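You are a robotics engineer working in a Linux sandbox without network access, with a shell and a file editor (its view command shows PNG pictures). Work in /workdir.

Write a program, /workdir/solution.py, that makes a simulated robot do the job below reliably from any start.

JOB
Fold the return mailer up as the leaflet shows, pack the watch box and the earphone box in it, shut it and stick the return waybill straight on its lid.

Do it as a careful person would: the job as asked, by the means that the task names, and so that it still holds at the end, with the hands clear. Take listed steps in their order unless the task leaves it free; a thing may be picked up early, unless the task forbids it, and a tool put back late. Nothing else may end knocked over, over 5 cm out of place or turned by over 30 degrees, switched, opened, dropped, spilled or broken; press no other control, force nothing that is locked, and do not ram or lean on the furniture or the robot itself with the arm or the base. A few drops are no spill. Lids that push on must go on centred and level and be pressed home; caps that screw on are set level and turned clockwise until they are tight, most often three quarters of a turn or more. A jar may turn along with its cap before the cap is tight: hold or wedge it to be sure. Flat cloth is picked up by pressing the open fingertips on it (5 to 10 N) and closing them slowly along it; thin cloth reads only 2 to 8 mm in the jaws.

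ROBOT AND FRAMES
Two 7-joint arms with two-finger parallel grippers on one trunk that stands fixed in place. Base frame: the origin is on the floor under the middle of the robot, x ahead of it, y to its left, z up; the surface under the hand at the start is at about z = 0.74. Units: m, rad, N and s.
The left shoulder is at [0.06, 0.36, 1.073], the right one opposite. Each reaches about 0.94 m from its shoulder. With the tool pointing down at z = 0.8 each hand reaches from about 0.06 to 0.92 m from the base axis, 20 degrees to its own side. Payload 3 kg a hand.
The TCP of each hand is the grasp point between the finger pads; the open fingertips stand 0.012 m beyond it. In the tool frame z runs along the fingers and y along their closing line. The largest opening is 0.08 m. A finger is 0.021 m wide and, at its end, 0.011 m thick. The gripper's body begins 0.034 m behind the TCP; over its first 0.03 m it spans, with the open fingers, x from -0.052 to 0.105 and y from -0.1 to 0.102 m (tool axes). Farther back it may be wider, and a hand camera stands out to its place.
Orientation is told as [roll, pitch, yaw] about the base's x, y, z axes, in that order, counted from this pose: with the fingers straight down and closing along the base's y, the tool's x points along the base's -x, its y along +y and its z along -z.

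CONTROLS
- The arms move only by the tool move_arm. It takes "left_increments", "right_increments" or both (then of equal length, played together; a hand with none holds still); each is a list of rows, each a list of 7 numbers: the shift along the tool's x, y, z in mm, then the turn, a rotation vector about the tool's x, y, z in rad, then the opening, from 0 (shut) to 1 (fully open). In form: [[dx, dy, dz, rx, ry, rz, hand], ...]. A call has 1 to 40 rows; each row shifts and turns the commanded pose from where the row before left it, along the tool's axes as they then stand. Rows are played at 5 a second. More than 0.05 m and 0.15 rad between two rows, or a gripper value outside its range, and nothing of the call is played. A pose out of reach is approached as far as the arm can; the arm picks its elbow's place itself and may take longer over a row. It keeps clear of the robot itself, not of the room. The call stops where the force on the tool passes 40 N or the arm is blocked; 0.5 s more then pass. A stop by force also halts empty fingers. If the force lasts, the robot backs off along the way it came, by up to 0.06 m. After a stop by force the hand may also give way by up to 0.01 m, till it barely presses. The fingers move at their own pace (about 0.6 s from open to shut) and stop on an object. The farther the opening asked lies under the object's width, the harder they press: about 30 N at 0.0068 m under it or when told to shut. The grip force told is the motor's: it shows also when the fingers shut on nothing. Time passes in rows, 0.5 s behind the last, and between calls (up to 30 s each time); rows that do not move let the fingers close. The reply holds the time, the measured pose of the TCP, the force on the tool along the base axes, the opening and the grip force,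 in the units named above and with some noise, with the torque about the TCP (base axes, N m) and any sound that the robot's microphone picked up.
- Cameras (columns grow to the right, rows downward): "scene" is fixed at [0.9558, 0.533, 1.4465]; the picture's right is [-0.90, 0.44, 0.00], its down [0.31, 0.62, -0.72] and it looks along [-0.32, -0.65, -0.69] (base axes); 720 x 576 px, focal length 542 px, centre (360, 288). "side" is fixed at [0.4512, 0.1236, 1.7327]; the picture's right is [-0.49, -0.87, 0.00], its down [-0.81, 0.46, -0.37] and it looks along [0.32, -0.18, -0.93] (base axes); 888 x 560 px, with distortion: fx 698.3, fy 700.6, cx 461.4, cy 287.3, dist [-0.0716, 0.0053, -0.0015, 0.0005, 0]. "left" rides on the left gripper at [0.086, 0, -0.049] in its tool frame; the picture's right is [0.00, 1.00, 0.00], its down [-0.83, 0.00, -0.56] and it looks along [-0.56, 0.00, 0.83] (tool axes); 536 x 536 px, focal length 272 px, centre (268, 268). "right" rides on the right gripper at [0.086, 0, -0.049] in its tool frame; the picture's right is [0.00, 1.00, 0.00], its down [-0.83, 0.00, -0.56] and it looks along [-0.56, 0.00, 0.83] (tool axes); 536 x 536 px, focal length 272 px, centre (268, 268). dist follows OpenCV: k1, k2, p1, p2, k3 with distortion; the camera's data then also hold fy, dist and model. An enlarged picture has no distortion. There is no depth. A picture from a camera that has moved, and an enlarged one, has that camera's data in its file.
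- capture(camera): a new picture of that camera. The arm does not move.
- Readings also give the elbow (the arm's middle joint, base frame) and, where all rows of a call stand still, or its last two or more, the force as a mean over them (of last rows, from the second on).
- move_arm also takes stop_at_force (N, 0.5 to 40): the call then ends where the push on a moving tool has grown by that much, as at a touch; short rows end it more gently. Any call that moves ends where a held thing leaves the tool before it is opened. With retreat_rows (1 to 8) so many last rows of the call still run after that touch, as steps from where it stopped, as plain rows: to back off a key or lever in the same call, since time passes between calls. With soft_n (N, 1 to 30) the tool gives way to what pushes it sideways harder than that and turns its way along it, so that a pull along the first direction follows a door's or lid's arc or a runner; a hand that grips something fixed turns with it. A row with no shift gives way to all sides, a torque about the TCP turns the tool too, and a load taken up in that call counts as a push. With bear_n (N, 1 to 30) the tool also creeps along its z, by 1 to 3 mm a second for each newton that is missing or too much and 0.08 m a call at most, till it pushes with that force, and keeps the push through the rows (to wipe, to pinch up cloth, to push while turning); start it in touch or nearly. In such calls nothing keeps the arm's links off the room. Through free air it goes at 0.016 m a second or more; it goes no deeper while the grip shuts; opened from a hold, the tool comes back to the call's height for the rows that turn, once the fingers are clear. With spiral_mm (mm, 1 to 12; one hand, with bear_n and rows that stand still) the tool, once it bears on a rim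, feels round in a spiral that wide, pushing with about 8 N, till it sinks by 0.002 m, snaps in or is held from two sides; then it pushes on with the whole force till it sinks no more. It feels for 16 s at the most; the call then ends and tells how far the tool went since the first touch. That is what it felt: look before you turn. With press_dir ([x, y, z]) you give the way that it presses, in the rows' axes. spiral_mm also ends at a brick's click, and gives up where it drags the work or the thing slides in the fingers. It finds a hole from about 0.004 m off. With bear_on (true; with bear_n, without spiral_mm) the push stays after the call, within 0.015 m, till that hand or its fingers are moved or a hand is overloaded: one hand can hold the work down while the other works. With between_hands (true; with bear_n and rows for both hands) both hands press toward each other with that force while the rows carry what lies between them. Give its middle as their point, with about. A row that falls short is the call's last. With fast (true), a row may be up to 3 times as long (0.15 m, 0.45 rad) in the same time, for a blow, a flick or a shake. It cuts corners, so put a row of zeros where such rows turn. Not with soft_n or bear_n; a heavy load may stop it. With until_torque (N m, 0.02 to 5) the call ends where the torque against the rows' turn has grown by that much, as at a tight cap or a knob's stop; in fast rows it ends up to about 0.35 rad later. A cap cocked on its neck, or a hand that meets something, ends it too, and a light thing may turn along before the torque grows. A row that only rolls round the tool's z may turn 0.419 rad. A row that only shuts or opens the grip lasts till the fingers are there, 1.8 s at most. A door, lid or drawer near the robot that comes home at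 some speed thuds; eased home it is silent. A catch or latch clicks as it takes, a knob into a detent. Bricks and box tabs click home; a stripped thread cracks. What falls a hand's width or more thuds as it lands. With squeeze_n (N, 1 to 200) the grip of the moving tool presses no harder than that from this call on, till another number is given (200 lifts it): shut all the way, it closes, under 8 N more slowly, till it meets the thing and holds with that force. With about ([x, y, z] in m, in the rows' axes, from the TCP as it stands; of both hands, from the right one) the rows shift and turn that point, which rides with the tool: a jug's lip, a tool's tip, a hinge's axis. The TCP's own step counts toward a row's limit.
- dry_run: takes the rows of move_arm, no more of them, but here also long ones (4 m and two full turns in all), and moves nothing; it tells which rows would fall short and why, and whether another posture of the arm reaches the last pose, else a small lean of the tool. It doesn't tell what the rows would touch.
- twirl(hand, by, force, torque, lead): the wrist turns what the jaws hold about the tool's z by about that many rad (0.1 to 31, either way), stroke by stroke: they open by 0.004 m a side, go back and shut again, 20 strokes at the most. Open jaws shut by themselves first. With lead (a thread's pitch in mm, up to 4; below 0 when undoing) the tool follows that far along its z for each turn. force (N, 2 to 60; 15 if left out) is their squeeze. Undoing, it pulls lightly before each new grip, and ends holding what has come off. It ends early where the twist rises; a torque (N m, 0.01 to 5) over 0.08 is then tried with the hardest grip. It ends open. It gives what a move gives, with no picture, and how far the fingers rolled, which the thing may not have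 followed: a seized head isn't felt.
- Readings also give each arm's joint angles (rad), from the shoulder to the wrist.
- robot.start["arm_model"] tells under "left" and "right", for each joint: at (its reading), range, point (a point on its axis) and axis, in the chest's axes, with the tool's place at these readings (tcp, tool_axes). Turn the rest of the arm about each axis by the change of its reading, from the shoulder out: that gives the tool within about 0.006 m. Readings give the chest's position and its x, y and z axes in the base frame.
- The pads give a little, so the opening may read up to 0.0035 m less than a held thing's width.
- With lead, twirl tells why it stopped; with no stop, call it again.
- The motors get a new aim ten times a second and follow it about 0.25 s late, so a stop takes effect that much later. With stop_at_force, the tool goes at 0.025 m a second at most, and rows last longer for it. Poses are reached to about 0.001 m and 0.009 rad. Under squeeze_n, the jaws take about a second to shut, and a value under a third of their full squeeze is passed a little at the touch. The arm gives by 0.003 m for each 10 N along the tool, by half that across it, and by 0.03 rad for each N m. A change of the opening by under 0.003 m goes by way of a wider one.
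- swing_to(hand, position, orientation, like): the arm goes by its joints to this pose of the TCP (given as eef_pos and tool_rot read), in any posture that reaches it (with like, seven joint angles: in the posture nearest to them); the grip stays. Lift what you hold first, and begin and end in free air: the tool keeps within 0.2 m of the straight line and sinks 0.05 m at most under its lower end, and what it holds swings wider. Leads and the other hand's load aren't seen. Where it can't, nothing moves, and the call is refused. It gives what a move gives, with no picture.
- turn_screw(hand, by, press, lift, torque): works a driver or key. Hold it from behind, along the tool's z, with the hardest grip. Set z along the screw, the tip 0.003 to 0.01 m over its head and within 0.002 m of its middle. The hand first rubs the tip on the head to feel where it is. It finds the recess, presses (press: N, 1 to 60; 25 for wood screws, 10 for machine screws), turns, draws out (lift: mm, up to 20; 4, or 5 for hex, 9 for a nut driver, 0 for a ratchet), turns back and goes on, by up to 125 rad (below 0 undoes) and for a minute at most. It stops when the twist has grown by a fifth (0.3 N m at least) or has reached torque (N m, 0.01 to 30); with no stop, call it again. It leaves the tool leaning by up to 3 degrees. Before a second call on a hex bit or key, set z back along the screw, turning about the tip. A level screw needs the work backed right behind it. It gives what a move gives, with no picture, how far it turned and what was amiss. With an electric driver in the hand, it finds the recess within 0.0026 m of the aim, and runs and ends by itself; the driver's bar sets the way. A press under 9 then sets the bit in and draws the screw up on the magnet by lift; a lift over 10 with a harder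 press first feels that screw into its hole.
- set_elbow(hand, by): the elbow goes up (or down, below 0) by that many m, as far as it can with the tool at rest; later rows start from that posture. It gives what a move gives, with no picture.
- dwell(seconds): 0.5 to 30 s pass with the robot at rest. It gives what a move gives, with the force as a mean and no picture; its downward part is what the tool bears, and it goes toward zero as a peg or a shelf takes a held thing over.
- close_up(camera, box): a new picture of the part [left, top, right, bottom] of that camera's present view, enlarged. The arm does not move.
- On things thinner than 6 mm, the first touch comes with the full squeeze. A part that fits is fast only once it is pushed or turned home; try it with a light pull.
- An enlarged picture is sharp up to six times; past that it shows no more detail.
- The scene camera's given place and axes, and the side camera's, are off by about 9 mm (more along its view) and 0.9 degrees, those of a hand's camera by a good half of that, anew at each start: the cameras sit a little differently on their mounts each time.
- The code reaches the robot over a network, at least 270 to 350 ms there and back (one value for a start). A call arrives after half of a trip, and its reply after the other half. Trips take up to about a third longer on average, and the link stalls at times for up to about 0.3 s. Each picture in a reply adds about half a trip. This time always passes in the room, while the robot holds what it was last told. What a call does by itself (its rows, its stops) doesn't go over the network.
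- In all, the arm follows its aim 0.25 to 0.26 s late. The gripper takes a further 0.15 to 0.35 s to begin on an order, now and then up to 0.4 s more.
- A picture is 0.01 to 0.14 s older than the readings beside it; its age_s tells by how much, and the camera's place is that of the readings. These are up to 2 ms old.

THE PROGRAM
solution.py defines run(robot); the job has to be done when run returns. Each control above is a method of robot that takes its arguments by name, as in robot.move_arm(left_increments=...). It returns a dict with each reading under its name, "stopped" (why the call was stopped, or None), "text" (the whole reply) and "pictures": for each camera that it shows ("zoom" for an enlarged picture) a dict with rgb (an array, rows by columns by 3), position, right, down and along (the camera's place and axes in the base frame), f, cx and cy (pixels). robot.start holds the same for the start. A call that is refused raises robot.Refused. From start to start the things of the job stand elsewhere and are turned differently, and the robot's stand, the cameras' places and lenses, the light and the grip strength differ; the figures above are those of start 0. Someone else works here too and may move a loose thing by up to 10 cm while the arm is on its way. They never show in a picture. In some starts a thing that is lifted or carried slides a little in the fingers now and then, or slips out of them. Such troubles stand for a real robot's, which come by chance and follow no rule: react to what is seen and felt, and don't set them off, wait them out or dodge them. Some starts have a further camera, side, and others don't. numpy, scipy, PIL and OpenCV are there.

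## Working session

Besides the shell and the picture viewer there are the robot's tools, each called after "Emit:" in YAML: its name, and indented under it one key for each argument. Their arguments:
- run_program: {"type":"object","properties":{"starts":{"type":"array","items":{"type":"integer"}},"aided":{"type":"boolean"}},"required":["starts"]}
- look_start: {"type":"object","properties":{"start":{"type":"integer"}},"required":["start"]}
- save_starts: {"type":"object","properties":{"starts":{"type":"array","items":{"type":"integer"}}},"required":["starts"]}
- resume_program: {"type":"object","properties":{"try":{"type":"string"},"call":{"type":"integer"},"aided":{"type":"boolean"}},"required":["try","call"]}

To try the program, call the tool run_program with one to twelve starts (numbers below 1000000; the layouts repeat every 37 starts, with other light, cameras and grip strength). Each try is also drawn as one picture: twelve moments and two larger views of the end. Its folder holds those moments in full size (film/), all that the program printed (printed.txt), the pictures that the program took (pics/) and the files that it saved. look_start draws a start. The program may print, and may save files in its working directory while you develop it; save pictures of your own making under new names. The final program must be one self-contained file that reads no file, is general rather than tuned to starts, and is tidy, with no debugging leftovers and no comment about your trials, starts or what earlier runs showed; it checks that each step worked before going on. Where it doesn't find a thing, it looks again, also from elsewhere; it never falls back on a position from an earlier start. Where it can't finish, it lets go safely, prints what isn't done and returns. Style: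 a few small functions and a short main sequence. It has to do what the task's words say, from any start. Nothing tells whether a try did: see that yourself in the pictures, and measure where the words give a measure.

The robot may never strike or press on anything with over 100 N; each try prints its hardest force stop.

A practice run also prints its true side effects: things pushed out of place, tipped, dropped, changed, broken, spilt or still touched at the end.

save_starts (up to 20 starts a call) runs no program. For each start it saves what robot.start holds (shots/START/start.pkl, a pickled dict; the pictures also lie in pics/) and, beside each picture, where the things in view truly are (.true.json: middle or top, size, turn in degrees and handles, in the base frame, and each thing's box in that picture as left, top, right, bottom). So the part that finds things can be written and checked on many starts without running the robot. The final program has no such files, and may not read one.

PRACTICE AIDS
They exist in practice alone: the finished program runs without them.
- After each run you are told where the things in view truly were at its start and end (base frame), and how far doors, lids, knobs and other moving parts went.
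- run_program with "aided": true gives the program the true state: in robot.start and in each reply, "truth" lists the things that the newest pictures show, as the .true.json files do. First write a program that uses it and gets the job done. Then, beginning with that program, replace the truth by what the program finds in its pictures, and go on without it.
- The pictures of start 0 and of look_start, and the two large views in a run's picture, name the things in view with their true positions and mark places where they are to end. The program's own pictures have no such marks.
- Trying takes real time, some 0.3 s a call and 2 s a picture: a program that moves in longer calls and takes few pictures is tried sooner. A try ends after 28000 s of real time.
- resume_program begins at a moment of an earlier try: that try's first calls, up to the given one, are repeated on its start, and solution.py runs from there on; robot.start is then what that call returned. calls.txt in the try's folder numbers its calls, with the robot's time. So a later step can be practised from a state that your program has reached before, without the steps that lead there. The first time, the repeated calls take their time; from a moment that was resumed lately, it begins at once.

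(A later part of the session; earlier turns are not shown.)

```bash
cd /workdir; cat src/e_fold.py
```

```text
def press_down(frame, x, y, axes, gap=80):
    """Waypoints from over the card till the fingertips press on it."""
    spot = (-10 * np.sign(axes[2, 0]), 0, 12)
    return [frame.pose((x, y, z), axes, gap, spot, rows) for z, rows in ((40, None), (10, 3), (-4, 10))] + [stay(2)]


def slide_blank(job, way):
    """Cage the flat blank between two fingers, in opposite corners of its side flaps, and slide it along a way."""
    middle, twist = len(way) // 2, np.clip(way[-1].yaw - way[0].yaw, -20, 20)

    def finger(side, diagonal, style, place, out, z, rows=None):
        skew, flip, face = style
        x, y = 162.5 + 10.5 * sin(skew) + 5.5 * cos(skew), 62.2 + 10.5 * cos(skew) + 5.5 * sin(skew)
        frame = Frame(place.x, place.y, place.yaw + 180 * (sin(way[middle].yaw) > 0), side)
        axes = hand(skew * side * diagonal - 90 * flip, 0, -5 * flip * face)
        return frame.pose((x + 0.7 * out, -side * diagonal * (y + out), z), axes, 80, (0, -45 * flip * face, 12), rows)

    def cost(side, diagonal, style):
        poses = [finger(side, diagonal, style, place, 5, 0) for place in way]
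        wrung = poses[middle][1][:, 0] @ (cos(30), side * sin(30), 0) > 0.4
        return max(awkwardness(job, side, pose) for pose in poses) + 2000 * wrung + style[0] - 20 * style[2]

    def best(side, diagonal):
        return min((cost(side, diagonal, style), style) for style in product((35, 80), (1, -1), (1, -1)))
    diagonal = min((1, -1), key=lambda diagonal: sum(best(side, diagonal)[0] for side in NAME) - diagonal * twist)
    at = {side: partial(finger, side, diagonal, best(side, diagonal)[1]) for side in NAME}
    DEV_SLIDE(diagonal, [best(side, diagonal) for side in NAME])
    down = {side: [at[side](way[0], *step) for step in ((10, 45), (10, 20), (10, 0.8, 8), (0, 0.8, 3))] for side in NAME}
    along = {side: [at[side](place, 0, 0.8, int(shift(last, place) / 6) + 1) for last, place in zip(way, way[1:])]
             + [at[side](way[-1], 10, z, 3) for z in (2, 100)] for side in NAME}
    approach(job, job.mailer, {side: down[side] + along[side] for side in NAME}, 150)
    job.bot.move(down)
    job.bot.move(along)
    job.mailer.put(way[-1])


def bring_to_edge(job):
    """Slide the blank till it lies square, with its front wall jutting out over the table's edge."""
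    for _ in range(6):
        way = find_way(job, job.edge + 90, (-130, 90), job.mailer.outline()[:, :2] + (0, np.clip(435 - job.edge, 0, 70)))
        frame = way[0]
        if max(job.edge + 65, 368) < frame.x < job.edge + 101 and abs(wrap(frame.yaw + 90)) < 6 and abs(frame.y - way[-1].y) < 25:
            return frame
        slide_blank(job, [place for place in way if abs(place.yaw - frame.yaw) < 52])
    raise Trouble('the blank does not get to the edge')


def raise_front_wall(job):
    """Lift the jutting wall with a finger while the other hand holds the base down."""
    frame = bring_to_edge(job)
    side = -nearer_hand(frame)

    def finger(point, rows=None):
        return frame.on(side).pose(point, hand(90, 30), 0, (10, 0, 12), rows)

    def under(angle, rows=None):
        edge = np.array([60, -61.5 - 63 * cos(angle) - 1.5 * sin(angle), 1.5 + 63 * sin(angle) - 1.5 * cos(angle)])
        slope = max(angle, 60)
        return finger(edge + 18 * np.array([0, cos(slope), -sin(slope)]), rows)
    press = press_down(frame.on(-side), 60, 22, hand(-90, 30))
    reach = [finger((60, -140, 90)), finger((60, -137, 30)), finger((60, -134, 0), 3), under(-6, 5)]
    lift = [under(angle) for angle in range(0, 101, 5)] + [stay(4)] + [under(angle) for angle in range(85, 30, -10)]
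    approach(job, job.mailer, {-side: press, side: reach + lift}, 150)
    job.bot.move({-side: press, side: reach})
    job.bot.move({side: lift + [finger((60, -135, 35)), reach[0]]})
    job.bot.move({-side: [raised(press[0], 60)]})


def raise_back_wall(job):
    """Draw the blank back on the table. One hand pins the back wall while the other swings the base up."""
    bot, way = job.bot, find_way(job, np.clip(525, job.edge + 75, job.edge + 160), (-130, 80))
    pins = {side: press_down(way[-1].on(-side), 90, 104, hand(90, -22, 15), 0) for side in NAME}
    cramped = {side: max(420 - np.linalg.norm(bot.arm[side].outward(hold_front(way[0].on(side), 89)[0])), 0) for side in NAME}
    side = min(NAME, key=lambda side: awkwardness(job, -side, pins[side][-2]) + 5 * cramped[side] - side * way[-1].y / 10)
    place, pin = way[-1].on(side), pins[side]

    def swung(angle):
        position, axes, gap, _ = hold_front(place, 80 + 0.38 * angle, 123 * sin(angle) + 2)
        return position + place.axes @ Y * (123 - 123 * cos(angle)), axes, gap, None
    up, down = [swung(angle) for angle in range(4, 89, 4)] + [stay(3)], [swung(angle) for angle in range(82, 9, -8)]
    bend = [hold_front(place, 82, 12), hold_front(place, 82, 0, 5, 4.5), stay(3, 0)] + [hold_front(place, angle) for angle in range(90, 126, 7)] + [stay(15), hold_front(place, 80)]
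    carry(job, side, way, up + down + bend, 80)
    approach(job, job.mailer, {-side: pin}, 150)
    bot.move({-side: pin})
    NOTE(bot, 'pinned')
    bot.move({side: up + down[:5]})
    bot.move({-side: [raised(pin[0], -20, 3), raised(pin[0], 160)]})
    bot.move({side: down[5:] + bend})


def work_way(job, side):
    """The way to a place where the hands reach, and have room for, one side of the mailer."""
    x = np.clip(525 if side == LEFT else 545, job.edge + 75, job.edge + 225 + 15 * side)
    return find_way(job, x, (-80 if x > 520 else -50, 80) if side == LEFT else (-100, 90 + 1.5 * (x - 495)), SIDE_ROOM * (side == RIGHT))


def overbend_back_wall(job):
    """Card keeps a good half of a bend that is held, so the back wall is pressed far over to make it stand upright."""
    carry(job, job.held.side if job.held else RIGHT, work_way(job, LEFT))
    let_go(job)
    bot, frame, start = job.bot, find(job, job.mailer, {'front': 68}), job.mailer.state['back']

    def behind(angle, reach=218, off=0, rows=None):
        point = (35, 61.5 + reach * cos(angle) + off * sin(angle), 1.5 + reach * sin(angle) - off * cos(angle))
        lean = np.interp(angle, (40, 110, 132, 150), (-22, 5, 40, 36))
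        return frame.pose(point, hand(-90, lean), 0, (10, 0, 12), rows)
    press = press_down(frame.on(LEFT), 210, 0, hand(0, -12))
    over = [raised(behind(start - 5, 262), 90), behind(start - 5, 262), behind(start - 3, 238), behind(start + 3, 226)]
    over += [behind(angle) for angle in np.linspace(start + 8, 125, 18)]
    flat = [behind(angle, reach, 2, 3) for angle, reach in ((131, 190), (135, 150), (139, 110), (142, 80), (146, 58))]
    away = [behind(146, 58, 2, 2), behind(138, 60, 6), behind(125, 120, 15), behind(110, 200, 15), behind(100, 230, 15), behind(80, 290)]
    approach(job, job.mailer, {LEFT: press, RIGHT: over + flat + away}, 230)
    bot.move({LEFT: press})
    bot.move({RIGHT: over + flat})
    bot.move({RIGHT: [behind(160, 54, 2, 6), stay(3)]})
    NOTE(bot, 'flat')
    bot.wait(10)
    bot.move({RIGHT: away})
    bot.move({LEFT: [raised(press[0], 130)]})


def lifting(frame, side):
    """How the other hand lifts the mailer for work on one side. Till the first side is locked the base sags, so the hand leans back."""
    return [hold_front(frame.on(-side), *step) for step in (((70, 0), (58, 100)) if side == LEFT else ((89, 130),))]


def fold_ears(job, side):
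    """Hook the back ear from under the wing, then push both ears in with the back of a finger."""
    way = work_way(job, side)
    carry(job, -side, way, lifting(way[-1], side))
    hold(job, -side, lifting(job.mailer.frame, side))
    bot, frame = job.bot, find(job, job.mailer).on(side)

    def around(angle, reach, off):
        return np.array([100 + reach * cos(angle) + off * sin(angle), 61.5 - reach * sin(angle) + off * cos(angle), 0])

    def front(angle, out=0):
        return frame.pose(around(angle, 42, 11) * [1, -1, 1] + (out, 0, 38), hand(-90, -10, -10), 80, (0, 45, 12))

    def hook(angle, out=0, back=6):
        azimuth, lean, tilt, gap, reach = (np.interp(angle, (-35, 0, 90), values) for values in (
            (255, 215, 145), (35, 52, 46), (-5, 3, 15), (80, 80, 51), (50, 50, 40)))
        return frame.pose(around(angle, reach, 3) + (out, back, 45), hand(azimuth, lean, tilt), gap, (0, gap / 2, 8))

    def back(angle, out=0):
        sunk, azimuth = (np.interp(angle, (60, 150), values) for values in ((0, 6), (-74, -86)))
        return frame.pose(around(angle, 42, 11) + (out, sunk, 37), hand(azimuth, -28), 80, (0, 45, 12))

    bot.visit(side, [raised(hook(-35, 45, 14), 50), hook(-35, 20, 14), hook(-35, 0, 14)] + [hook(angle) for angle in range(-30, 91, 10)]
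              + [stay(4)] + [hook(angle) for angle in range(75, 20, -15)] + [hook(25, 30), raised(hook(25, 75, -60), 60)], 90)
    NOTE(bot, 'hooked')
    bot.visit(side, [raised(front(-22), 50)] + [front(angle) for angle in range(-22, 159, 10)] + [stay(8)]
              + [front(angle) for angle in range(145, 60, -10)] + [front(60, 45)], 100)
    bot.visit(side, [raised(back(25, 45), 35), back(25, 30)] + [back(angle) for angle in range(25, 156, 10)] + [stay(25)]
              + [back(angle) for angle in range(145, 80, -10)] + [back(85, 45), raised(back(75, 110), 55)], 60)


def raise_side_wall(job, side):
    """The other hand lifts the mailer by its front wall so that a finger gets under the side flap."""
    hold(job, -side, lifting(job.mailer.frame, side))
    bot, frame = job.bot, find(job, job.mailer).on(side)

    def under(angle, out=0, up=0, rows=None):
        slope = max(angle, 42)
        edge = np.array([103.3 + 130 * cos(angle) + 1.5 * sin(angle), -5, 1.5 + 130 * sin(angle) - 1.5 * cos(angle)])
        axes = hand(180 - 25 * max(angle - 30, 0) / 60, 48)
        return frame.pose(edge - 20 * np.array([cos(slope), 0, sin(slope)]) + (out, 0, up), axes, 0, (10, 0, 12), rows)
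    if side == LEFT:
        reach = [under(28, 60), under(28, 15, rows=5)]
        lower = [(66, 50, under(28, rows=4)), (74, 0, under(28, rows=8)), (89, 0, under(32, rows=4))]
    else:
        reach = [under(0, 50, 110), under(0, 0, 112, 5)]
        lower = [(89, 120 * (1 - angle / 48), under(angle, 0, 120 * (1 - angle / 48), 3)) for angle in range(0, 49, 12)]
    fold = [under(angle) for angle in range(36 if side == LEFT else 52, 95, 4)] + [stay(4)]
    fold += [under(angle) for angle in range(85, 35, -9)] + [under(40, 35, 20)]
    bot.go({side: reach + fold}, 100)
    bot.move({-side: lifting(job.held, side) + [stay(2)]}, step=14)
    bot.move({side: reach})
    bot.move({-side: [hold_front(job.held, angle, up, pose[3]) for angle, up, pose in lower], side: [pose for *_, pose in lower]})
    NOTE(bot, 'on finger')
    bot.move({side: fold})
    bot.clicks = 0


def nudge_back_wall(job, frame, angle=89):
    """Jolts let the back wall sink open: set it upright again."""
    def behind(angle, reach=222, rows=None):
        point = (62, 63 + reach * cos(angle), 1.5 + reach * sin(angle))
        return frame.pose(point, hand(-90, -15 * (reach > 250), -15), 0, (10, 0, 12), rows)
    job.bot.visit(frame.side, [behind(58, 300), behind(58), behind(72, rows=4), behind(angle, rows=12), stay(3),
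                               behind(angle - 8, rows=6), behind(angle - 10, 290)], 285)
    NOTE(job.bot, 'nudged')


def roll_side_wall(job, side):
    """One finger wraps the flap over and down, the other backs the outer wall."""
    hold(job, -side)
    bot, frame, state = job.bot, find(job, job.mailer).on(side), job.mailer.state
    if side == LEFT:
        nudge_back_wall(job, frame)

    def finger(x, z, gap, tilt, rows=None):
        return frame.pose((x, -4, z), hand(-90, -6, tilt), gap, (0, gap / 2, 12), rows)
    upright = [finger(x, z, 10, -22) for x, z in ((250, 100), (246, 74), (226, 58))]
    upright += [finger(116 + 108 * cos(angle), 1.5 + 108 * sin(angle), np.interp(angle, (48, 72), (10, 45)), -20) for angle in range(30, 91, 6)]
    over = [finger(x, z, 45, tilt, 2) for x, z, tilt in ((104, 108, -17), (92, 104, -20), (80, 98, -23), (72, 88, -25), (67, 76, -25))]
    curled = [finger(*step, 4) for step in ((150, 120, 80, -42), (112, 92, 80, -42), (92, 97, 72, -42), (76, 92, 60, -38), (67, 76, 45, -25))]
    down = [finger(x, z, gap, tilt, 3) for x, z, gap, tilt in (
        (66, 64, 45, -22), (67, 52, 42, -16), (73, 40, 35, -10), (82, 32, 26, -6), (89, 30, 18, -3))]
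    bot.visit(side, (curled if state.get(('inner', side), 0) > 35 else upright + over) + [stay(2)] + down + [stay(2), astride(frame, 30, 4, 18)], 110)
    state.update({('outer', side): 50, ('top', side): 46, ('inner', side): 60})
    NOTE(bot, 'down')
    seat_tabs(bot, frame)


def astride(frame, z, rows, gap=0, x=0, y=0):
    return frame.pose((100 + x, y - 4, z), hand(-90), gap, rows=rows)


def seat_tabs(bot, frame):
    """Squeeze the double wall flat. Then, with the fingers light on it, rub the palm on it till its tabs click into the base."""
    at, side = partial(astride, frame), frame.side
    for z in (10, 10, 8, 8, 7):
        if not bot.clicks:
            bot.move({side: [at(30, 4), stay(9)]})
            NOTE(bot, f'pressed 0 {frame.local(bot.pose(frame.side)[0])[2] - 12:.1f} grip {bot.read(frame.side, "gripper_force")}')
            gap = bot.width(side) - 0.6
            rub = [at(z, 3, gap, *shift) for shift in ((1.5, 0), (-1.5, 0), (0, 3), (0, -3), (0, 0))]
            for path in ([stay(7, gap), at(z + 2, 8, gap)], rub):
                if not bot.clicks:
                    bot.move({side: path + [stay(4)]})
                    NOTE(bot, f'pressed {z} {frame.local(bot.pose(frame.side)[0])[2] - 12:.1f} grip {bot.read(frame.side, "gripper_force")}')
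    bot.move({side: [at(24, 3, 12), stay(4, 30), at(30, 3, 30), at(80, None, 30), at(125, None, 30, 80), stay(5)]})


def locked(job, side):
    if job.bot.clicks:
        folds = {'outer': 90, 'top': 79, 'inner': 101, 'front ear': 90, 'back ear': 90}
        job.mailer.state.update({(fold, side): angle for fold, angle in folds.items()}, back=84)
        job.mailer.rigid |= {(fold, side) for fold in folds}
    return job.bot.clicks > 0
```

```bash
cd /workdir; cat src/f_shut.py src/z_dev.py
```

```text
def make_room(job, box):
    """Take the tray to where the hands can get at its lid, and where the left arm passes that on its way to a box."""
    x, shoulder = max(505, job.edge + 55), job.bot.arm[LEFT].points[1]
    lane = np.interp(x + 95, (shoulder[0], box.frame.x), (shoulder[1], box.frame.y))
    carry(job, LEFT, find_way(job, x, (-150, np.clip(lane - 270, -135, 40 - 4.5 * (x - 505))), rim(oblong(380, 300))))
    let_go(job)


def drop_path(frame, layer):
    """The first box goes on the base and the second across it, with the hand tilted clear of the lid."""
    point, azimuth, tilt = (((0, 5, 31), -90, 0), ((0, -7, 69), 180, -25))[layer]
    *onward, drop = [frame.pose(at, hand(azimuth, 0, tilt * part), 0, (0, 0, 9))
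                     for at, part in (((-280, -5, 65), 0), ((-190, -35, 110), 0.6), ((0, -22, 110), 1), (point, 1))]
    return onward + [raised(drop, 15, 5), raised(drop, 0, 4), stay(2)]


def fetch_path(job, box):
    """Down on a box with the left hand, up and out beside the tray; the hand faces the way that suits it better."""
    def path(azimuth):
        around = place.pose((0, 0, 7), hand(azimuth), 80, rows=6)
        x, y, _ = job.mailer.frame.local(around[0])
        lifted = [(position, around[1], 0, 6) for position in (around[0] + 50 * Z, job.mailer.frame.point((min(x, -280), y, 70)))]
        return [raised(around, 70), around, stay(4, 0)] + lifted + drop_path(job.mailer.frame, job.boxes.index(box))
    place = find(job, box)
    return min(map(path, (0, 180)), key=lambda path: awkwardness(job, LEFT, path[1]) / 100 - job.bot.best_posture(LEFT, path)[0])


def draw_nearer(job, box, waypoint):
    """Draw a box toward the shoulder under the fingertips if it lies too far out for a grip; tells whether it did."""
    position, axes, _, _ = waypoint
    out = job.bot.arm[LEFT].outward(position)
    excess = max(np.linalg.norm(out) - 760, beyond_back(job, position + HAND_OUTLINE @ axes.T) - 5)
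    if excess > 0:
        path = press_down(Frame(*position[:2], 0, z=TABLE + box.size[2]), 0, 0, hand(180, -12), 20)
        near = path[-2][0] - out / out[0] * (excess + 15)
        path += [(near, None, None, 15), (near + 80 * Z, None, None, 6)]
        approach(job, box, {LEFT: path}, 270)
        job.bot.move({LEFT: path})
    return excess > 0


def pack(job, box):
    """Fetch a box with the left hand and set it in the tray."""
    if packed(job, box):
        return
    make_room(job, box)
    bot, path = job.bot, fetch_path(job, box)
    if draw_nearer(job, box, path[1]):
        path = fetch_path(job, box)
    approach(job, box, {LEFT: path}, 270)
    bot.move({LEFT: path[:3]})
    if abs(bot.width(LEFT) - box.size[1]) > 6:
        raise Trouble(f'the {box.name} is not in the jaws')
    job.load[LEFT] = [path[3], (path[1][0] + 2 * Z, None, 0, 6), stay(4, 80)]
    bot.move({LEFT: path[3:5]})
    path = bring(job, LEFT, partial(drop_path, layer=job.boxes.index(box)), 70)
    bot.move({LEFT: path}, step=30)
    NOTE(bot, 'lowered')
    job.load.clear()
    bot.move({LEFT: [stay(4, box.size[1] + 8), (path[2][0], None, None, 6), (job.mailer.frame.point((-60, -90, 200)), None, None, None)]})


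def seen_at(job, thing, frame, turns):
    """A copy of a thing where the hands' cameras show it against the card near a frame, or None."""
    copy = Thing(thing.name, (thing.colour[0], 'card', 'table'), thing.size, z=frame.origin[2] - TABLE)
    copy.put(frame)
    match = Match(job.eyes.near(), copy)
    match.settle((60, 60), turns, 6)
    DEV_PACKED(job, copy)
    return copy if match.agreement() > 0.3 else None


def packed(job, box):
    frame = find(job, job.mailer)
    inside = seen_at(job, box, frame.moved((0, 0, 3 + 18 * job.boxes.index(box))), range(-90, 90, 15))
    if inside and (abs(frame.local(inside.solids()[0])[:, :2]) < (105, 70)).all():
        box.state = inside.state
    return 'z' in box.state


def lid_frame(frame, pitch=-4):
    """Origin on the lid's crease, z up the lid, which is pitched from upright toward the front."""
    return frame.moved((0, 66, 64.3), pitch)


def fold_tuck(job):
    """Pinch the tuck flap from above and turn it down toward the front."""
    hold(job, LEFT)
    frame = find(job, job.mailer)

    def pinch(angle, gap=0, out=0, rows=None):
        return lid_frame(frame).moved((0, 0, 120), angle).pose((55, 0, 36 + out), hand(180, 50), gap, rows=rows)
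    turning = [pinch(angle) for angle in range(8, 97, 8)] + [stay(8)] + [pinch(angle) for angle in range(88, 47, -8)]
    job.bot.visit(RIGHT, [pinch(0, 60, 50), pinch(0, 60, 0, 4), stay(4, 0)] + turning + [stay(3, 40), pinch(48, 40, 50)], 285)


def fold_wing(job, side):
    """One finger wraps the wing over, the other backs the lid; a squeeze makes the fold stay."""
    hold(job, -side, inset=60 * (side == LEFT))
    frame = find(job, job.mailer).on(side)

    def finger(x, y, gap, tilt, rows=None):
        return lid_frame(frame).pose((92 + x, y, 68), hand(180, 72, tilt), gap, (0, -gap / 2, 12), rows)
    wrap = [finger(*step, 2) for step in ((44, 14, 45, 17), (43, 0, 45, 17), (40, -11, 45, 20), (33, -23, 45, 23), (24, -31, 48, 25),
                                          (12, -36, 48, 25), (0, -37, 47, 22), (-12, -35, 42, 16), (-24, -28, 33, 10), (-30, -18, 22, 5))]
    flat = [finger(-31, -4.5, 6, 0, 4), stay(20, 0)]
    job.bot.visit(side, [finger(95, 28, 45, 17), finger(44, 28, 45, 17, 4)] + wrap + flat, 250)
    job.bot.move({side: [finger(-31, -10, 17, 0, 3)] + wrap[:4:-1] + [finger(60, -40, 60, 20, 6)]})


def shut_lid(job):
    """With a finger on the lid and one on the tuck flap, bend the flap in and lead it down behind the front wall."""
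    let_go(job)
    bot, side = job.bot, nearer_hand(find(job, job.mailer))
    frame = job.mailer.frame.on(side)

    def tips(pitch, bend, back, front):
        lid = lid_frame(frame.moved((0, -min(pitch / 3, 5), 0)), pitch)
        return frame.local(lid.point((0, 1.5, 120 - back))), frame.local(lid.moved((0, 0, 120), bend).point((0, 1.5, front)))

    def astride(pitch, bend, back, rows):
        behind, ahead = tips(pitch, bend, back, 32)
        _, y, z = behind - ahead
        return frame.pose((behind + ahead) / 2, hand(0, 0, np.degrees(np.arctan2(z, y))), np.hypot(y, z), rows=rows)

    def push(pitch, rows):
        return frame.pose(tips(pitch, 90, 42, 0)[0], hand(0), 80, (0, -40, 12), rows)
    catch = astride(6, 50, 13, 10)
    catch = [(catch[0] - 55 * catch[1][:, 2], *catch[1:]), catch, stay(2)]
    bend = [astride(*step, 4) for step in ((7, 66, 20), (8, 85, 30), (9, 102, 38), (10, 114, 42))] + [stay(2)]
    lead = [astride(pitch, 114, 42, 2) for pitch in range(14, 70, 5)] + [stay(2)]
    home = [push(70, 8), push(80, 5), push(90, 8), push(94, 4), stay(4)]
    approach(job, job.mailer, {side: catch + bend + lead + home}, 245)
    bot.move({side: catch + bend})
    NOTE(bot, 'bent')
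    bot.move({side: lead})
    NOTE(bot, 'entered')
    bot.move({side: home})
    bot.move({side: [raised(home[2], 15, 5), raised(home[2], 100)]})


def scoop(place, azimuth, angle, gap, rows=None, out=0):
    """The pose whose lower finger bears the waybill's end, turned up by an angle about its first bend."""
    axes = hand(azimuth, 0, (90 - SLOPE) * cos(azimuth)) @ turn(Y, 50)
    return place.pose((0, -20 - 31 * cos(angle) - out, 31 * sin(angle)), axes, gap, (0, -np.sign(axes[2, 1]) * gap / 2, -2), rows)


def peel_path(label, azimuth):
    label = label.moved((0, 0, FEEDER))
    reach = [raised(scoop(label, azimuth, 0, 36, out=25), 30), scoop(label, azimuth, -10, 36, 3, 25), scoop(label, azimuth, -10, 36, 4)]
    lift = [scoop(label, azimuth, angle, 36 - angle / 3, 2) for angle in np.linspace(0, SLOPE, 5)]
    peel = [scoop(label.moved(shift), azimuth, SLOPE, 0, rows) for shift, rows in (((0, -25, 50), 10), ((0, -25, 170), 6))]
    return reach + lift + [scoop(label, azimuth, SLOPE, 0, 6), stay(4)] + peel


def lay_path(frame, azimuth, amend=(np.zeros(3), np.eye(3))):
    """The amendment is a shift and a turn of the tool that make up for how the waybill sits in the jaws."""
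    def held(angle, up, gap=0, rows=2, out=0):
        shift = (0, 77.5 - 4 * (1 - angle / (SLOPE + 6)) - 71 * cos(angle), 66 + 71 * sin(angle) + up)
        position, axes, _, _ = scoop(frame.moved(shift), azimuth, SLOPE, gap, out=out)
        return position + axes @ amend[0], axes @ amend[1], gap, rows
    down = [held(SLOPE + 6, 45), held(SLOPE + 6, 0, rows=6)] + [held(angle, 1) for angle in np.linspace(SLOPE, 0, 8)]
    return down + [stay(3), held(0, 1, 24, 5), held(0, 4, 24, 3, 8), held(0, 5, 24, 8, 35), held(0, 80, 24, 5, 45)]


def inspect_waybill(job):
    """Show the held waybill to the other hand's camera; gives the amendment for its lay path."""
    bot, axes = job.bot, turn(X, 30) @ hand(180)
    x, y, z = bot.aim[LEFT][0] - (35, 220, 70)
    bot.go({RIGHT: [(np.array([x, y, z]), axes, 0, None)]}, 200)
    label = Pinched(job.waybill, Frame(x, y, 0, z=z, pitch=-60), x=51 * sin(50), y=51 * cos(50) - 2, yaw=-50)
    meant, match = label.frame, Match([view for view in job.eyes.look() if view.camera == NAME[LEFT]], label)
    match.fit(POSE, (4, 2.5, 1.5, 1))
    DEV_HELD(job, label, match)
    if match.agreement() < 0.5:
        if Match(job.eyes.views, job.waybill).agreement() > 0.6:
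            job.load.clear()
            raise Trouble('the waybill has stayed on the feeder')
        label.put(meant)
    tool, back = label.jaws.axes.T @ axes, meant.axes @ label.frame.axes.T
    return (meant.origin - back @ label.frame.origin) @ tool, tool.T @ back @ tool


def stick_waybill(job):
    """Pinch the waybill's jutting end, peel it off and lay it on the lid, far end first."""
    bot, frame, label = job.bot, find(job, job.mailer), find(job, job.waybill)
    azimuth = max((0, 180), key=lambda way: min(bot.best_posture(RIGHT, path)[0] for path in (peel_path(label, way), lay_path(frame, way))))
    peel = peel_path(label, azimuth)
    approach(job, job.waybill, {RIGHT: peel}, 150)
    bot.move({RIGHT: peel[:-2]})
    NOTE(bot, 'pinched'); LAB(job, label)
    job.load[RIGHT] = peel[:-3:-1] + [peel[-4]] + peel[-5::-1]
    bot.move({RIGHT: peel[-2:]})
    lay = bring(job, RIGHT, partial(lay_path, azimuth=azimuth, amend=inspect_waybill(job)), 190)
    LAB(job, job.mailer.frame)
    job.load.clear()
    bot.move({RIGHT: lay})
    NOTE(bot, 'laid'); LAB(job, job.mailer.frame)


def stuck(job):
    """Whether the waybill lies straight on the lid."""
    lid = find(job, job.mailer).moved((0, 0, 66))
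    label = seen_at(job, job.waybill, lid, range(-30, 31, 10))
    return bool(label) and abs(wrap(label.frame.yaw - lid.yaw)) < 8 and (abs(lid.local(label.solids()[0])[:, :2]) < (95, 68)).all()


def press_waybill(job):
    """Dab along the waybill with the fingertips."""
    lid = find(job, job.mailer).moved((0, 1.5, 66))
    dabs = [lid.pose((0, y, z), hand(0), 0, rows=rows) for y in (20, 40, 0, -20, -40)
            for z, rows in ((14 + 16 * (y == -40), 2), (-4.5, 4), (-4.5, 2), (14, 2))]
    path = [raised(dabs[0], 40)] + dabs + [raised(dabs[-1], 80)]
    approach(job, job.mailer, {RIGHT: path}, 150)
    job.bot.move({RIGHT: path})
    NOTE(job.bot, 'stuck'); LAB(job, lid)
import pickle, base64, traceback, builtins, time as _time
_OUT = []
def print(*a):
    line = ' '.join(map(str, a)); _OUT.append(line)
    if line.startswith(('TROUBLE', 'Not done', 'FAILED', 'stopped', 'SUM')): builtins.print(line[:150])
np.set_printoptions(precision=1, suppress=True, linewidth=220)
TRUTH, SEEN, TRACKS, STATES, LOG, DEV = {}, {}, [], {}, [], {'n': 0, 't': 0, 'quiet': False}
KEY = {'front wall': 'front', 'back wall': 'back', 'lid': 'lid', 'tuck flap': 'tuck'}
KEY.update({f'{n} {a}': (b, s) for s, n in NAME.items() for a, b in (('front ear', 'front ear'), ('back ear', 'back ear'), ('lid wing', 'wing'), ('outer wall', 'outer'), ('wall top', 'top'), ('inner wall', 'inner'))})
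def short(k): return k if isinstance(k, str) else 'LR'[k[1] > 0] + k[0].replace('ront ', '').replace('ack ', '')
class Spy:
    def __init__(s, robot): s.robot, s.start, s.Refused = robot, robot.start, robot.Refused; s.note(robot.start)
    def note(s, r):
        DEV['t'] = r.get('time') or DEV['t']
        for t in r.get('truth') or []:
            n = t['name'].replace('return mailer ', ''); t['t'] = DEV['t']; TRUTH[n] = t
            if n in ('label feeder', 'watch box', 'earphone box'):
                p = np.r_[np.array(t['centre']) * 1000, t['yaw']]; old = SEEN.setdefault(n, p)
                if (np.linalg.norm(p[:3] - old[:3]) > 8 or abs((p[3] - old[3] + 90) % 180 - 90) > 8) and p[2] < 780 and t['tilt'] < 100:
                    print(f"   ~ {DEV['t']:.0f}s {n} moved", old, '->', p); SEEN[n] = p
    def __getattr__(s, name):
        def call(**k):
            DEV['n'] += 1; r = getattr(s.robot, name)(**k); s.note(r)
            if r.get('stopped') and name != 'capture': print(f"   ! {DEV['t']:.0f}s #{DEV['n']}", r['stopped'][:200])
            if name == 'capture' and re.search('click|thud', r['text']): print(f"   > {DEV['t']:.0f}s #{DEV['n']} capture", re.search('.*(click|thud).*', r['text'])[0])
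            if name != 'capture':
                extra = [l for l in r['text'].split('\n') if l.strip() and not re.match(r'(time|left_|right_|chest|stopped|truth)', l)]
                LOG.append((DEV['n'], DEV['t'], {**{a: b for a, b in r.items() if a not in ('pictures', 'text')}, 'call': name, 'args': k, 'extra': extra}))
                for l in extra:
                    if re.search('short|click|thud|crack', l) and not r.get('stopped'): print(f"   > {DEV['t']:.0f}s #{DEV['n']}", l[:260])
            return r
        return call
def angles(now=True):
    return {KEY[n]: t['now'] for n, t in TRUTH.items() if n in KEY and (not now or DEV['t'] - t['t'] < 0.01 + now)}
def NOTE(bot, tag=''):
    if 'return mailer' not in TRUTH: return
    t = TRUTH['return mailer']
    print(f"  {DEV['t']:.0f}s {tag} |", ' '.join(f'{short(k)}={v:.0f}' for k, v in angles(1e-3).items() if abs(v) > 4), '| M', np.array(t['centre']) * 1000 - [0, 0, 741], t['yaw'], t['tilt'],
          '| F', *(np.linalg.norm(bot.force(s)).round() for s in NAME), f'w {bot.width(LEFT):.1f} {bot.width(RIGHT):.1f}')
def LAB(job, F):
    job.eyes.look()
    if 'return waybill' not in TRUTH: return
    t = TRUTH['return waybill']; print('   label', F.local(np.array(t['centre']) * 1000), t['yaw'] - F.yaw, t['tilt'], f"age {DEV['t'] - t['t']:.0f}")
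    record(job.eyes, job.waybill, dict(job.waybill.state), (), 'lab', tcp=job.bot.pose(RIGHT))
def record(eyes, thing, before, folds, kind, **k):
    TRACKS.append(dict(n=DEV['n'], t=DEV['t'], views=[(v.camera, v.call, v.balls) for v in eyes.views], mounts={c: m.copy() for c, m in eyes.mounts.items()}, tables=eyes.tables, name=thing.name, colour=thing.colour, size=thing.size,
                       before=before, folds=folds, after=dict(thing.state), truth=dict(TRUTH), kind=kind, **k))
def miss(thing):
    t = TRUTH.get({'mailer': 'return mailer', 'waybill': 'return waybill'}.get(thing.name, thing.name))
    if not t: return None
    per = 360 if thing.name == 'mailer' else 180
    return np.array([thing.state['x'] - t['centre'][0] * 1000, thing.state['y'] - t['centre'][1] * 1000, (thing.state['yaw'] - t['yaw'] + per / 2) % per - per / 2])
_track, _moved, _view = Eyes.track, Eyes.moved, Eyes.view
def dev_view(eyes, camera, picture):
    v = _view(eyes, camera, picture); DEV[camera] = v.call = DEV.get(camera, -1) + 1; v.balls = np.vstack([eyes.bot.follow(side, None)[2][0] for side in NAME]); return v
def dev_track(eyes, thing, folds=()):
    before, t0 = dict(thing.state), _time.process_time(); ok = _track(eyes, thing, folds); record(eyes, thing, before, folds, 'track', ok=ok); e = miss(thing)
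    if e is None:
        if folds or not ok: print(f"  {DEV['t']:.0f}s see {thing.name}", ok, np.array([thing.state[k] for k in POSE]), ' '.join(f'{short(k)}={v:.0f}' for k, v in thing.state.items() if k in Mailer.PANELS))
        return ok
    A = angles(8) if thing.name == 'mailer' else {}
    bad = ' '.join(f'{short(k)}={thing.state.get(k, 0):.0f}/{v:.0f}' for k, v in A.items() if abs(thing.state.get(k, 0) - v) > 9 or k in folds)
    if folds or not ok or abs(e).max() > 2.5: print(f"  {DEV['t']:.0f}s see {thing.name}", '' if ok else 'NOT FOUND', 'err', e, bad, f'cpu {_time.process_time() - t0:.1f}')
    if CHEAT and (abs(e).max() > 5 or not ok) and not thing.state.get('z', 0) % 75:
        print('   CHEAT pose'); ok = True
        for k, d in zip(POSE, e): thing.state[k] -= d
    for k, v in A.items():
        if CHEAT and abs(thing.state.get(k, 0) - v) > 18: print('   CHEAT', short(k), round(thing.state.get(k, 0)), v); thing.state[k] = v
    return ok
def dev_moved(eyes, thing):
    before = dict(thing.state); m = _moved(eyes, thing); record(eyes, thing, before, (), 'moved', ok=m); e = miss(thing)
    if e is not None:
        true = np.hypot(*e[:2]) + 2 * abs(e[2])
        if m or true > 9: print(f"  {DEV['t']:.0f}s moved? {thing.name}", m, 'true', e)
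        if CHEAT and (m and true < 8 or not m and true > 16): print('   CHEAT moved'); return not m
    return m
Eyes.view, Eyes.track, Eyes.moved = dev_view, dev_track, dev_moved
def REPORT(job, trouble):
    print(f"TROUBLE {DEV['t']:.0f}s #{DEV['n']}", trouble, [f'{f.name}:{f.lineno}' for f in traceback.extract_tb(trouble.__traceback__)][1:]); NOTE(job.bot, 'at trouble')
    DEV['troubles'] = DEV.get('troubles', 0) + 1
    if DEV['troubles'] > MAX_TROUBLES: raise Stop()
def DEV_PACKED(job, inside): print('   packed?', inside.name, job.mailer.frame.local(inside.frame.origin), round(inside.frame.yaw - job.mailer.frame.yaw), round(Match(job.eyes.near(), inside).agreement(), 2), 'err', miss(inside))
def DEV_HELD(job, label, match):
    t = TRUTH.get('return waybill'); record(job.eyes, label, dict(label.state), (), 'held', tcp=job.bot.pose(RIGHT))
    print('   held', np.array([label.state[k] for k in POSE]) - (39.1, 30.8, -50), round(match.agreement(), 2), *(['true', label.jaws.local(np.array(t['centre']) * 1000) - (39.1, 30.8, 0), t['yaw'], t['tilt']] if t else []))
def DEV_SLIDE(diagonal, faces): print('   slide', diagonal, [(round(c), f) for c, f in faces])
class Stop(Exception): pass
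def DEV_START(job, todo):
    if RESUME:
        for t, s in zip([job.mailer, job.waybill] + job.boxes, RESUME['things']): t.state = s
        job.left_edge, job.mailer.rigid = RESUME.get('left_edge', 435), RESUME.get('rigid', set()); job.edge, job.held = RESUME['edge'], RESUME['held'] and Frame(*RESUME['held']); job.bot.aim, job.bot.gap = RESUME['aim'], RESUME['gap']
        job.eyes.mounts, job.eyes.tables, job.eyes.moment = RESUME['mounts'], RESUME['tables'], None
        todo = todo[[n for n, _, _ in todo].index(RESUME['step']):]
    return todo
def DEV_STEP(job, name):
    print(f"== {DEV['t']:.0f}s #{DEV['n']} {name}", *([np.array([job.mailer.state[k] for k in POSE]), job.edge, job.left_edge] if job.edge else []))
    h = job.held
    STATES[DEV['n']] = dict(step=name, things=[dict(t.state) for t in [job.mailer, job.waybill] + job.boxes], edge=job.edge, left_edge=job.left_edge, rigid=set(job.mailer.rigid), held=h and (h.x, h.y, h.yaw, h.side), aim=dict(job.bot.aim), gap=dict(job.bot.gap),
                            mounts={c: m.copy() for c, m in job.eyes.mounts.items()}, tables=job.eyes.tables, model=job.bot.robot.start['arm_model'])
    if name == STOP_AT: raise Stop()
    return True
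def DEV_END(job): NOTE(job.bot, 'end')
def dev_run(robot):
    if RESUME: robot.start.setdefault('arm_model', RESUME['model']); robot.start['pictures'] = {}; DEV['n'] = RESUME['n']
    try: _run(Spy(robot))
    except Stop: print('stopped')
    finally: pickle.dump(dict(tracks=TRACKS, states=STATES, log=LOG), open('dev.pkl', 'wb')); open('dev.txt', 'w').write('\n'.join(_OUT) + '\n')
```

```bash
cd /workdir; cat src/c_see.py
```

```text
def slab(outline, low, high):
    return np.array([(x, y, z) for z in (low, high) for x, y in outline], float)


def oblong(length, width):
    return [(length / 2 * a, width / 2 * b) for a, b in ((-1, -1), (1, -1), (1, 1), (-1, 1))]


def rim(corners):
    """Points along a polygon's sides."""
    corners = np.asarray(corners, float)
    return np.vstack([corners + (np.roll(corners, 1, axis=0) - corners) * part for part in (0, 0.25, 0.5, 0.75)])


def blank():
    """The mailer's panels as name: (parent, a point on the crease, its axis, slab). A side's names carry the side."""
    def whole(half):
        return slab(half + [(-x, y) for x, y in half[::-1]], -1.5, 1.5)
    panels = {'base': (None, 0 * X, X, whole([(103.3, -61.5), (103.3, 61.5)])),
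              'front': ('base', -61.5 * Y, -X, whole([(100, -124.4), (100, -61.5)])),
              'back': ('base', 61.5 * Y, X, whole([(100, 61.5), (100, 124.4)])),
              'lid': ('back', 124.4 * Y, X, whole([(92, 124.4), (92, 244.5)])),
              'tuck': ('lid', 244.5 * Y, X, whole([(87.5, 244.5), (87.5, 280), (81, 295), (66, 302)]))}
    ear = [(100, 64.5), (153, 64.5), (157, 68.5), (157, 106.5), (132, 120), (100, 122.5)]
    for side, (name, parent, outline) in product(NAME, (
            ('back ear', 'back', ear), ('front ear', 'front', [(x, -y) for x, y in ear]),
            ('wing', 'lid', [(92, 127), (110, 133), (128, 151), (146, 177.5), (146, 218.5), (92, 238)]),
            ('outer', 'base', [(103.3, -63.5), (166.3, -63.5), (166.3, 63.5), (103.3, 63.5)]),
            ('top', 'outer', [(166.3, -59.3), (173.1, -59.3), (173.1, 59.3), (166.3, 59.3)]),
            ('inner', 'top', [(173.1, -59.3), (234, -56.3), (234, 56.3), (173.1, 59.3)]))):
        solid = slab([(side * x, y) for x, y in outline], -1.5, 1.5)
        panels[name, side] = (parent if parent in panels else (parent, side), side * outline[0][0] * X, -side * Y, solid)
    return panels


class Thing:
    """Something to be found in pictures: its colour, its shape and its state (x, y, yaw and more)."""
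    DOUBT = 0.25

    def __init__(self, name, colour, size=(0, 0, 0), **state):
        self.name, self.colour, self.size, self.state = name, colour, size, state
        self.farthest, self.rigid = np.inf, set()

    @property
    def frame(self):
        return Frame(self.state['x'], self.state['y'], self.state['yaw'])

    def parts(self, state):
        return [slab(oblong(*self.size[:2]), 0, self.size[2]) + state.get('z', 0) * Z]

    def solids(self, state=None):
        state = state or self.state
        frame = Frame(state['x'], state['y'], state['yaw'])
        return [frame.point(part) for part in self.parts(state)]

    def probes(self):
        """Points that should show the thing's colour (weight over 0) and points that should not."""
        top = self.parts(self.state)[0][4:]
        edge = np.vstack([top, (top + np.roll(top, 1, axis=0)) / 2]) - top.mean(0)
        points = np.vstack([edge * 0.4, edge * 0.8, edge + 14 * np.sign(edge.round())]) + top.mean(0)
        return points, np.repeat([0.5, 0.5, -1], 8) / 16

    def distance(self, points):
        """How far the nearest of some points lies outside the thing, as it stands on the table."""
        beyond = abs(self.frame.local(points)) - np.multiply(self.size, (0.5, 0.5, 1))
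        return (np.linalg.norm(beyond.clip(0), axis=-1) + beyond.max(-1).clip(None, 0)).min(-1)

    def put(self, frame):
        self.state.update(x=frame.x, y=frame.y, yaw=frame.yaw)


class Pinched(Thing):
    """A sheet in the jaws. Its state is its place in a frame that lies between the fingers."""

    def __init__(self, sheet, jaws, **state):
        super().__init__(sheet.name, (sheet.colour[0], 'card', 'table'), sheet.size, **state)
        self.jaws = jaws

    def solids(self, state=None):
        return [self.jaws.point(solid - TABLE * Z) for solid in super().solids(state)]


class Mailer(Thing):
    PANELS, DOUBT = blank(), 0

    def parts(self, state):
        placed = {None: (np.eye(3), 1.5 * Z)}
        for name, (parent, crease, axis, _) in self.PANELS.items():
            (axes, origin), fold = placed[parent], turn(axis, state.get(name, 0))
            placed[name] = axes @ fold, origin + axes @ (crease - fold @ crease)
        return [placed[name][1] + panel[3] @ placed[name][0].T for name, panel in self.PANELS.items()]

    def probes(self):
        parts = self.parts(self.state)
        inside = np.vstack([(part.mean(0) + part[:len(part) // 2]) / 2 for part in parts])
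        grid = np.array(list(product(range(-270, 271, 30), range(-160, 341, 30), [0])), float)
        hulls = [cv2.convexHull(part[:, :2].astype(np.float32)) for part in parts]
        ring = np.array([point for point in grid if -40 < max(cv2.pointPolygonTest(hull, point[:2], True) for hull in hulls) < -10])
        return np.vstack([inside, ring]), np.r_[np.full(len(inside), 0.5 / len(inside)), np.full(len(ring), -0.5 / len(ring))]

    def outline(self):
        """Points along the edges that are low enough to touch things on the table."""
        points = np.vstack([rim(part[:len(part) // 2]) for part in self.parts(self.state)])
        return np.unique(points[points[:, 2] < 80].round(), axis=0)


def table_colour(rgb):
    """The green of the table as a camera renders it, as logarithms."""
    light = np.log(cv2.GaussianBlur(rgb, (0, 0), 2) + 3.0).reshape(-1, 3)
    light = light[light[:, 1] > 4]
    green = light @ (-0.5, 1, -0.5)
    return np.median(light[green > np.percentile(green, 97) - 0.05], axis=0)


class View:
    """A picture with its camera's place. The mount holds the camera's errors: a shift in mm, a turn in degrees."""

    def __init__(self, camera, picture, table, mount, balls):
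        rgb = picture['rgb']
        if 'dist' in picture:
            lens, plain = (np.array([[picture['f'], 0, picture['cx']], [0, picture[fy], picture['cy']], [0, 0, 1]]) for fy in ('fy', 'f'))
            rgb = cv2.undistort(rgb, lens, np.array(picture['dist']), None, plain)
        self.camera, self.mount, self.shape = camera, mount, rgb.shape[:2]
        self.position = np.array(picture['position']) * 1000
        self.axes = np.array([picture[key] for key in ('right', 'down', 'along')]).T
        self.focal, self.centre = picture['f'], np.array([picture['cx'], picture['cy']]) - 0.5
        light = np.log(cv2.GaussianBlur(rgb.astype(np.float32), (0, 0), 1) + 3) - table
        red, blue, bright = light[..., 0] - light[..., 1], light[..., 2] - light[..., 1], light[..., 1]
        clear = ~self.hidden(balls)
        grey = (np.hypot(red - 0.16, blue - 0.105) < 0.08) & clear
        self.masks = {'table': (np.hypot(red, blue) < 0.09) & (bright > -0.9),
                      'card': (red - blue > 0.35) & (red < 0.7) & (blue < -0.05) & (bright > -0.8),
                      'blue': (blue - red > 0.25) & (blue > 0.25) & (bright > -1.3),
                      'white': grey & (bright > -0.1), 'dark': clear & (bright < -0.3)}

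    def hidden(self, balls):
        """Where the arms are in the picture."""
        canvas = np.zeros(self.shape, np.uint8)
        for (*_, radius), local, pixel in zip(balls, self.local(balls[:, :3]), self.project(balls[:, :3])):
            if local[2] > radius + 15:
                cv2.circle(canvas, pixel.astype(int), int(self.focal * (radius + 6) / local[2]), 1, -1)
        return canvas > 0

    def local(self, points, mount=None):
        mount = self.mount if mount is None else mount
        return ((points - self.position) @ self.axes - mount[:3]) @ turn(mount[3:], 1)

    def project(self, points, mount=None):
        local = self.local(points, mount)
        return self.focal * local[..., :2] / np.maximum(local[..., 2:], 10) + self.centre

    def evidence(self, colour):
        """1 where a colour shows, -1 where what should lie around it shows, 0 where something else does."""
        own, *others = (self.masks[name].astype(np.uint8) for name in colour)
        own = cv2.morphologyEx(own, cv2.MORPH_CLOSE, np.ones((5, 5)))
        return np.where(own, 1, -np.max(others, axis=0).astype(np.float32)).astype(np.float32)

    def sample(self, image, points):
        return cv2.remap(image, self.project(points).astype(np.float32), None, cv2.INTER_LINEAR)

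    def cover(self, solids, mount=None):
        """How much of each cell of 4 x 4 pixels the solids fill."""
        canvas = np.zeros((self.shape[0] // 4 * 8, self.shape[1] // 4 * 8), np.uint8)
        pixels = ((self.project(np.vstack(solids), mount) * 2 + 0.5) * 16).round().astype(np.int32)
        for corners in np.split(pixels, np.cumsum([len(solid) for solid in solids[:-1]], dtype=int)):
            cv2.fillConvexPoly(canvas, cv2.convexHull(corners), 255, shift=4)
        return cv2.resize(canvas, None, fx=1 / 8, fy=1 / 8, interpolation=cv2.INTER_AREA).astype(np.float32) / 255

    def cells(self, colour):
        """For each cell, how much of it tells anything and how much of it shows the colour."""
        evidence = self.evidence(colour)[:self.shape[0] // 4 * 4, :self.shape[1] // 4 * 4]
        known = cv2.morphologyEx(abs(evidence), cv2.MORPH_CLOSE, np.ones((5, 5)))
        return [cv2.resize(image, None, fx=1 / 4, fy=1 / 4, interpolation=cv2.INTER_AREA) for image in (known, (known + evidence) / 2)]


class Match:
    """Compares a thing's outline with some pictures, and changes its state to suit them."""

    def __init__(self, views, thing):
        self.thing, points = thing, np.vstack(thing.solids()) if 'x' in thing.state else None
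        self.views = [view for view in views if points is None or view.local(points)[:, 2].min() > 20]
        self.cells = [view.cells(thing.colour) for view in self.views]

    def misfit(self, changes, blur=1):
        state, rows = {**self.thing.state, **changes}, []
        solids = self.thing.solids(state)
        for view, (known, shown) in zip(self.views, self.cells):
            mount = np.array([state.get((view.camera, index), view.mount[index]) for index in range(6)])
            rows.append(cv2.GaussianBlur(known * view.cover(solids, mount) - shown, (0, 0), blur).ravel())
        return np.concatenate(rows)

    def cost(self, changes):
        return (self.misfit(changes) ** 2).sum()

    def shares(self):
        """The shares of the outline's inside that speak for the thing and against it; both are 0 where it is hidden."""
        covers = [view.cover(self.thing.solids()) for view in self.views]
        known, shown = np.sum([[(cover * image).sum() for image in cells] for cover, cells in zip(covers, self.cells)] + [(0, 0)], axis=0)
        return np.array([shown, known - shown]) / (known + 3)

    def agreement(self):
        return self.shares()[0]

    def search(self, centre, reach, yaws, step=12):
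        """The best place for the thing on a grid."""
        points, weights = self.thing.probes()
        grid = np.array([(x, y, TABLE) for x, y in product(*(c + np.arange(-r, r + 1, step) for c, r in zip(centre, reach))) if x < self.thing.farthest])
        images = [cv2.GaussianBlur(view.evidence(self.thing.colour), (0, 0), 3) for view in self.views]
        scores = np.array([np.sum([view.sample(image, grid[:, None] + points @ turn(Z, yaw).T) @ weights
                                   for view, image in zip(self.views, images)], axis=0) for yaw in yaws])
        row, column = np.unravel_index(scores.argmax(), scores.shape)
        return {'x': grid[column, 0], 'y': grid[column, 1], 'yaw': float(yaws[row])}

    def settle(self, reach, turns, step=12):
        """Move the thing to the best place around its last one, if the pictures speak against that one."""
        place = self.thing.frame
        found = self.search((place.x, place.y), reach, place.yaw + np.array(turns), step)
        if self.cost(found) < self.cost({}) and self.shares()[1] > self.thing.DOUBT:
            self.thing.state.update(found)
        self.fit(POSE, (4, 2.5, 1.5))

    def scan(self, fold):
        """Try a fold at all angles; it stays at the expected one unless the pictures speak against that."""
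        expected = self.thing.state[fold]
        self.thing.state[fold] = min(np.arange(expected % 10, 130, 10), key=lambda angle: self.cost({fold: angle}) + ((angle - expected) / 25) ** 2)

    def refine(self, folds):
        """Fit the place and all known folds; the given folds are new, and may be far from what is expected."""
        spreads = {**POSE, **{key: 10 for key in self.thing.state if key in Mailer.PANELS and key not in self.thing.rigid}}
        self.fit({key: spread for key, spread in spreads.items() if key not in folds}, (2.5, 1.5) if folds else (3,))
        for fold in folds:
            self.scan(fold)
        self.fit(spreads)
        return dict(self.thing.state)

    def fit(self, spreads, blurs=(2.5, 1.5, 1)):
        """Gauss-Newton steps on the entries of the state that have a spread."""
        def residual(values):
            return np.r_[self.misfit(dict(zip(spreads, values)), blur), 0.7 * (values - first) / spread]
        spread = np.array(list(spreads.values()), float)
        values = first = np.array([self.thing.state.get(key, 0) for key in spreads], float)
        for blur in np.repeat(blurs, 2):
            steps = np.diag(spread / 10 * blur)
            jacobian = np.array([residual(values + step) - residual(values - step) for step in steps]) / 2
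            values = values - np.clip(np.linalg.solve(jacobian @ jacobian.T, jacobian @ residual(values)), -8, 8) @ steps
        self.thing.state.update(zip(spreads, values))


def table_edge(views, frame):
    """Where the frame's x axis comes onto the table, seen from cameras that are over the table."""
    xs = np.arange(-520.0, 0)
    grid, steps = frame.point(np.stack(np.broadcast_arrays(xs[:, None], np.arange(-450.0, 450, 15), 0), axis=-1)), 0
    for view in views:
        table, off = (view.sample(mask.astype(np.float32), grid) for mask in (view.masks['table'], ~view.masks['table'] & ~view.masks['card']))
        steps = steps + (np.roll(off, 3, axis=0) * np.roll(table, -3, axis=0)).sum(1)
    return frame.point((xs[cv2.GaussianBlur(steps[5:-5], (0, 0), 2).argmax() + 5], 0, 0))


class Eyes:
    """All the cameras that this start has."""

    def __init__(self, bot):
        self.bot, pictures = bot, bot.robot.start['pictures']
        self.tables = {camera: table_colour(picture['rgb']) for camera, picture in pictures.items()}
        self.mounts = {camera: np.zeros(6) for camera in pictures}
        self.views, self.moment = [self.view(camera, picture) for camera, picture in pictures.items()], bot.last

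    def view(self, camera, picture):
        balls = np.vstack([self.bot.follow(side, None)[2][0] for side in NAME])
        return View(camera, picture, self.tables[camera], self.mounts[camera], balls)

    def look(self):
        """New pictures, unless the robot has done nothing since the last ones."""
        if self.moment is not self.bot.last:
            self.views = [self.view(camera, self.bot.call('capture', camera=camera)['pictures'][camera]) for camera in self.mounts]
            self.moment = self.bot.last
        return self.views

    def near(self):
        """New pictures of the hands' cameras alone."""
        return [view for view in self.look() if view.camera in NAME.values()]

    def calibrate(self, looks, mailer):
        """The flat blank serves as a target for finding how each camera sits on its mount; tells whether the looks agree."""
        spreads = {(camera, index): (4 if index < 3 else 0.6) * (1 if camera in NAME.values() else 2)
                   for camera in self.mounts for index in range(6)}
        Match(sum(looks, []), mailer).fit({**POSE, **spreads}, (4, 2.5, 1.5, 1))
        for camera, index in spreads:
            self.mounts[camera][index] = mailer.state.pop((camera, index))
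        place = mailer.frame
        Match(looks[-1], mailer).fit(POSE)
        return shift(place, mailer.frame) < 3

    def track(self, thing, folds=()):
        """Find a thing in the newest pictures, with the angles of its folds; tells whether it is there."""
        before, place, match = dict(thing.state), thing.frame, Match(self.views, thing)
        thing.state.update(folds)
        expected, best = dict(thing.state), match.refine(folds)
        for search in (((132, 132), range(-40, 41, 10), 12), ((330, 600), range(-90, 90, 15), 15)):
            thing.state.update(expected)
            match.settle(*search)
            if shift(place, thing.frame) > 6:
                best = min(best, match.refine(folds), key=match.cost)
            thing.state.update(best)
            if match.agreement() > 0.6:
                return True
        thing.state = before
        return False

    def moved(self, thing):
        """Whether new pictures show a thing away from where it was."""
        before, place = dict(thing.state), thing.frame
        Match(self.look(), thing).settle((132, 132), range(-40, 41, 10))
        distance = shift(place, thing.frame)
        thing.state.update(before)
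        return distance > 12
```

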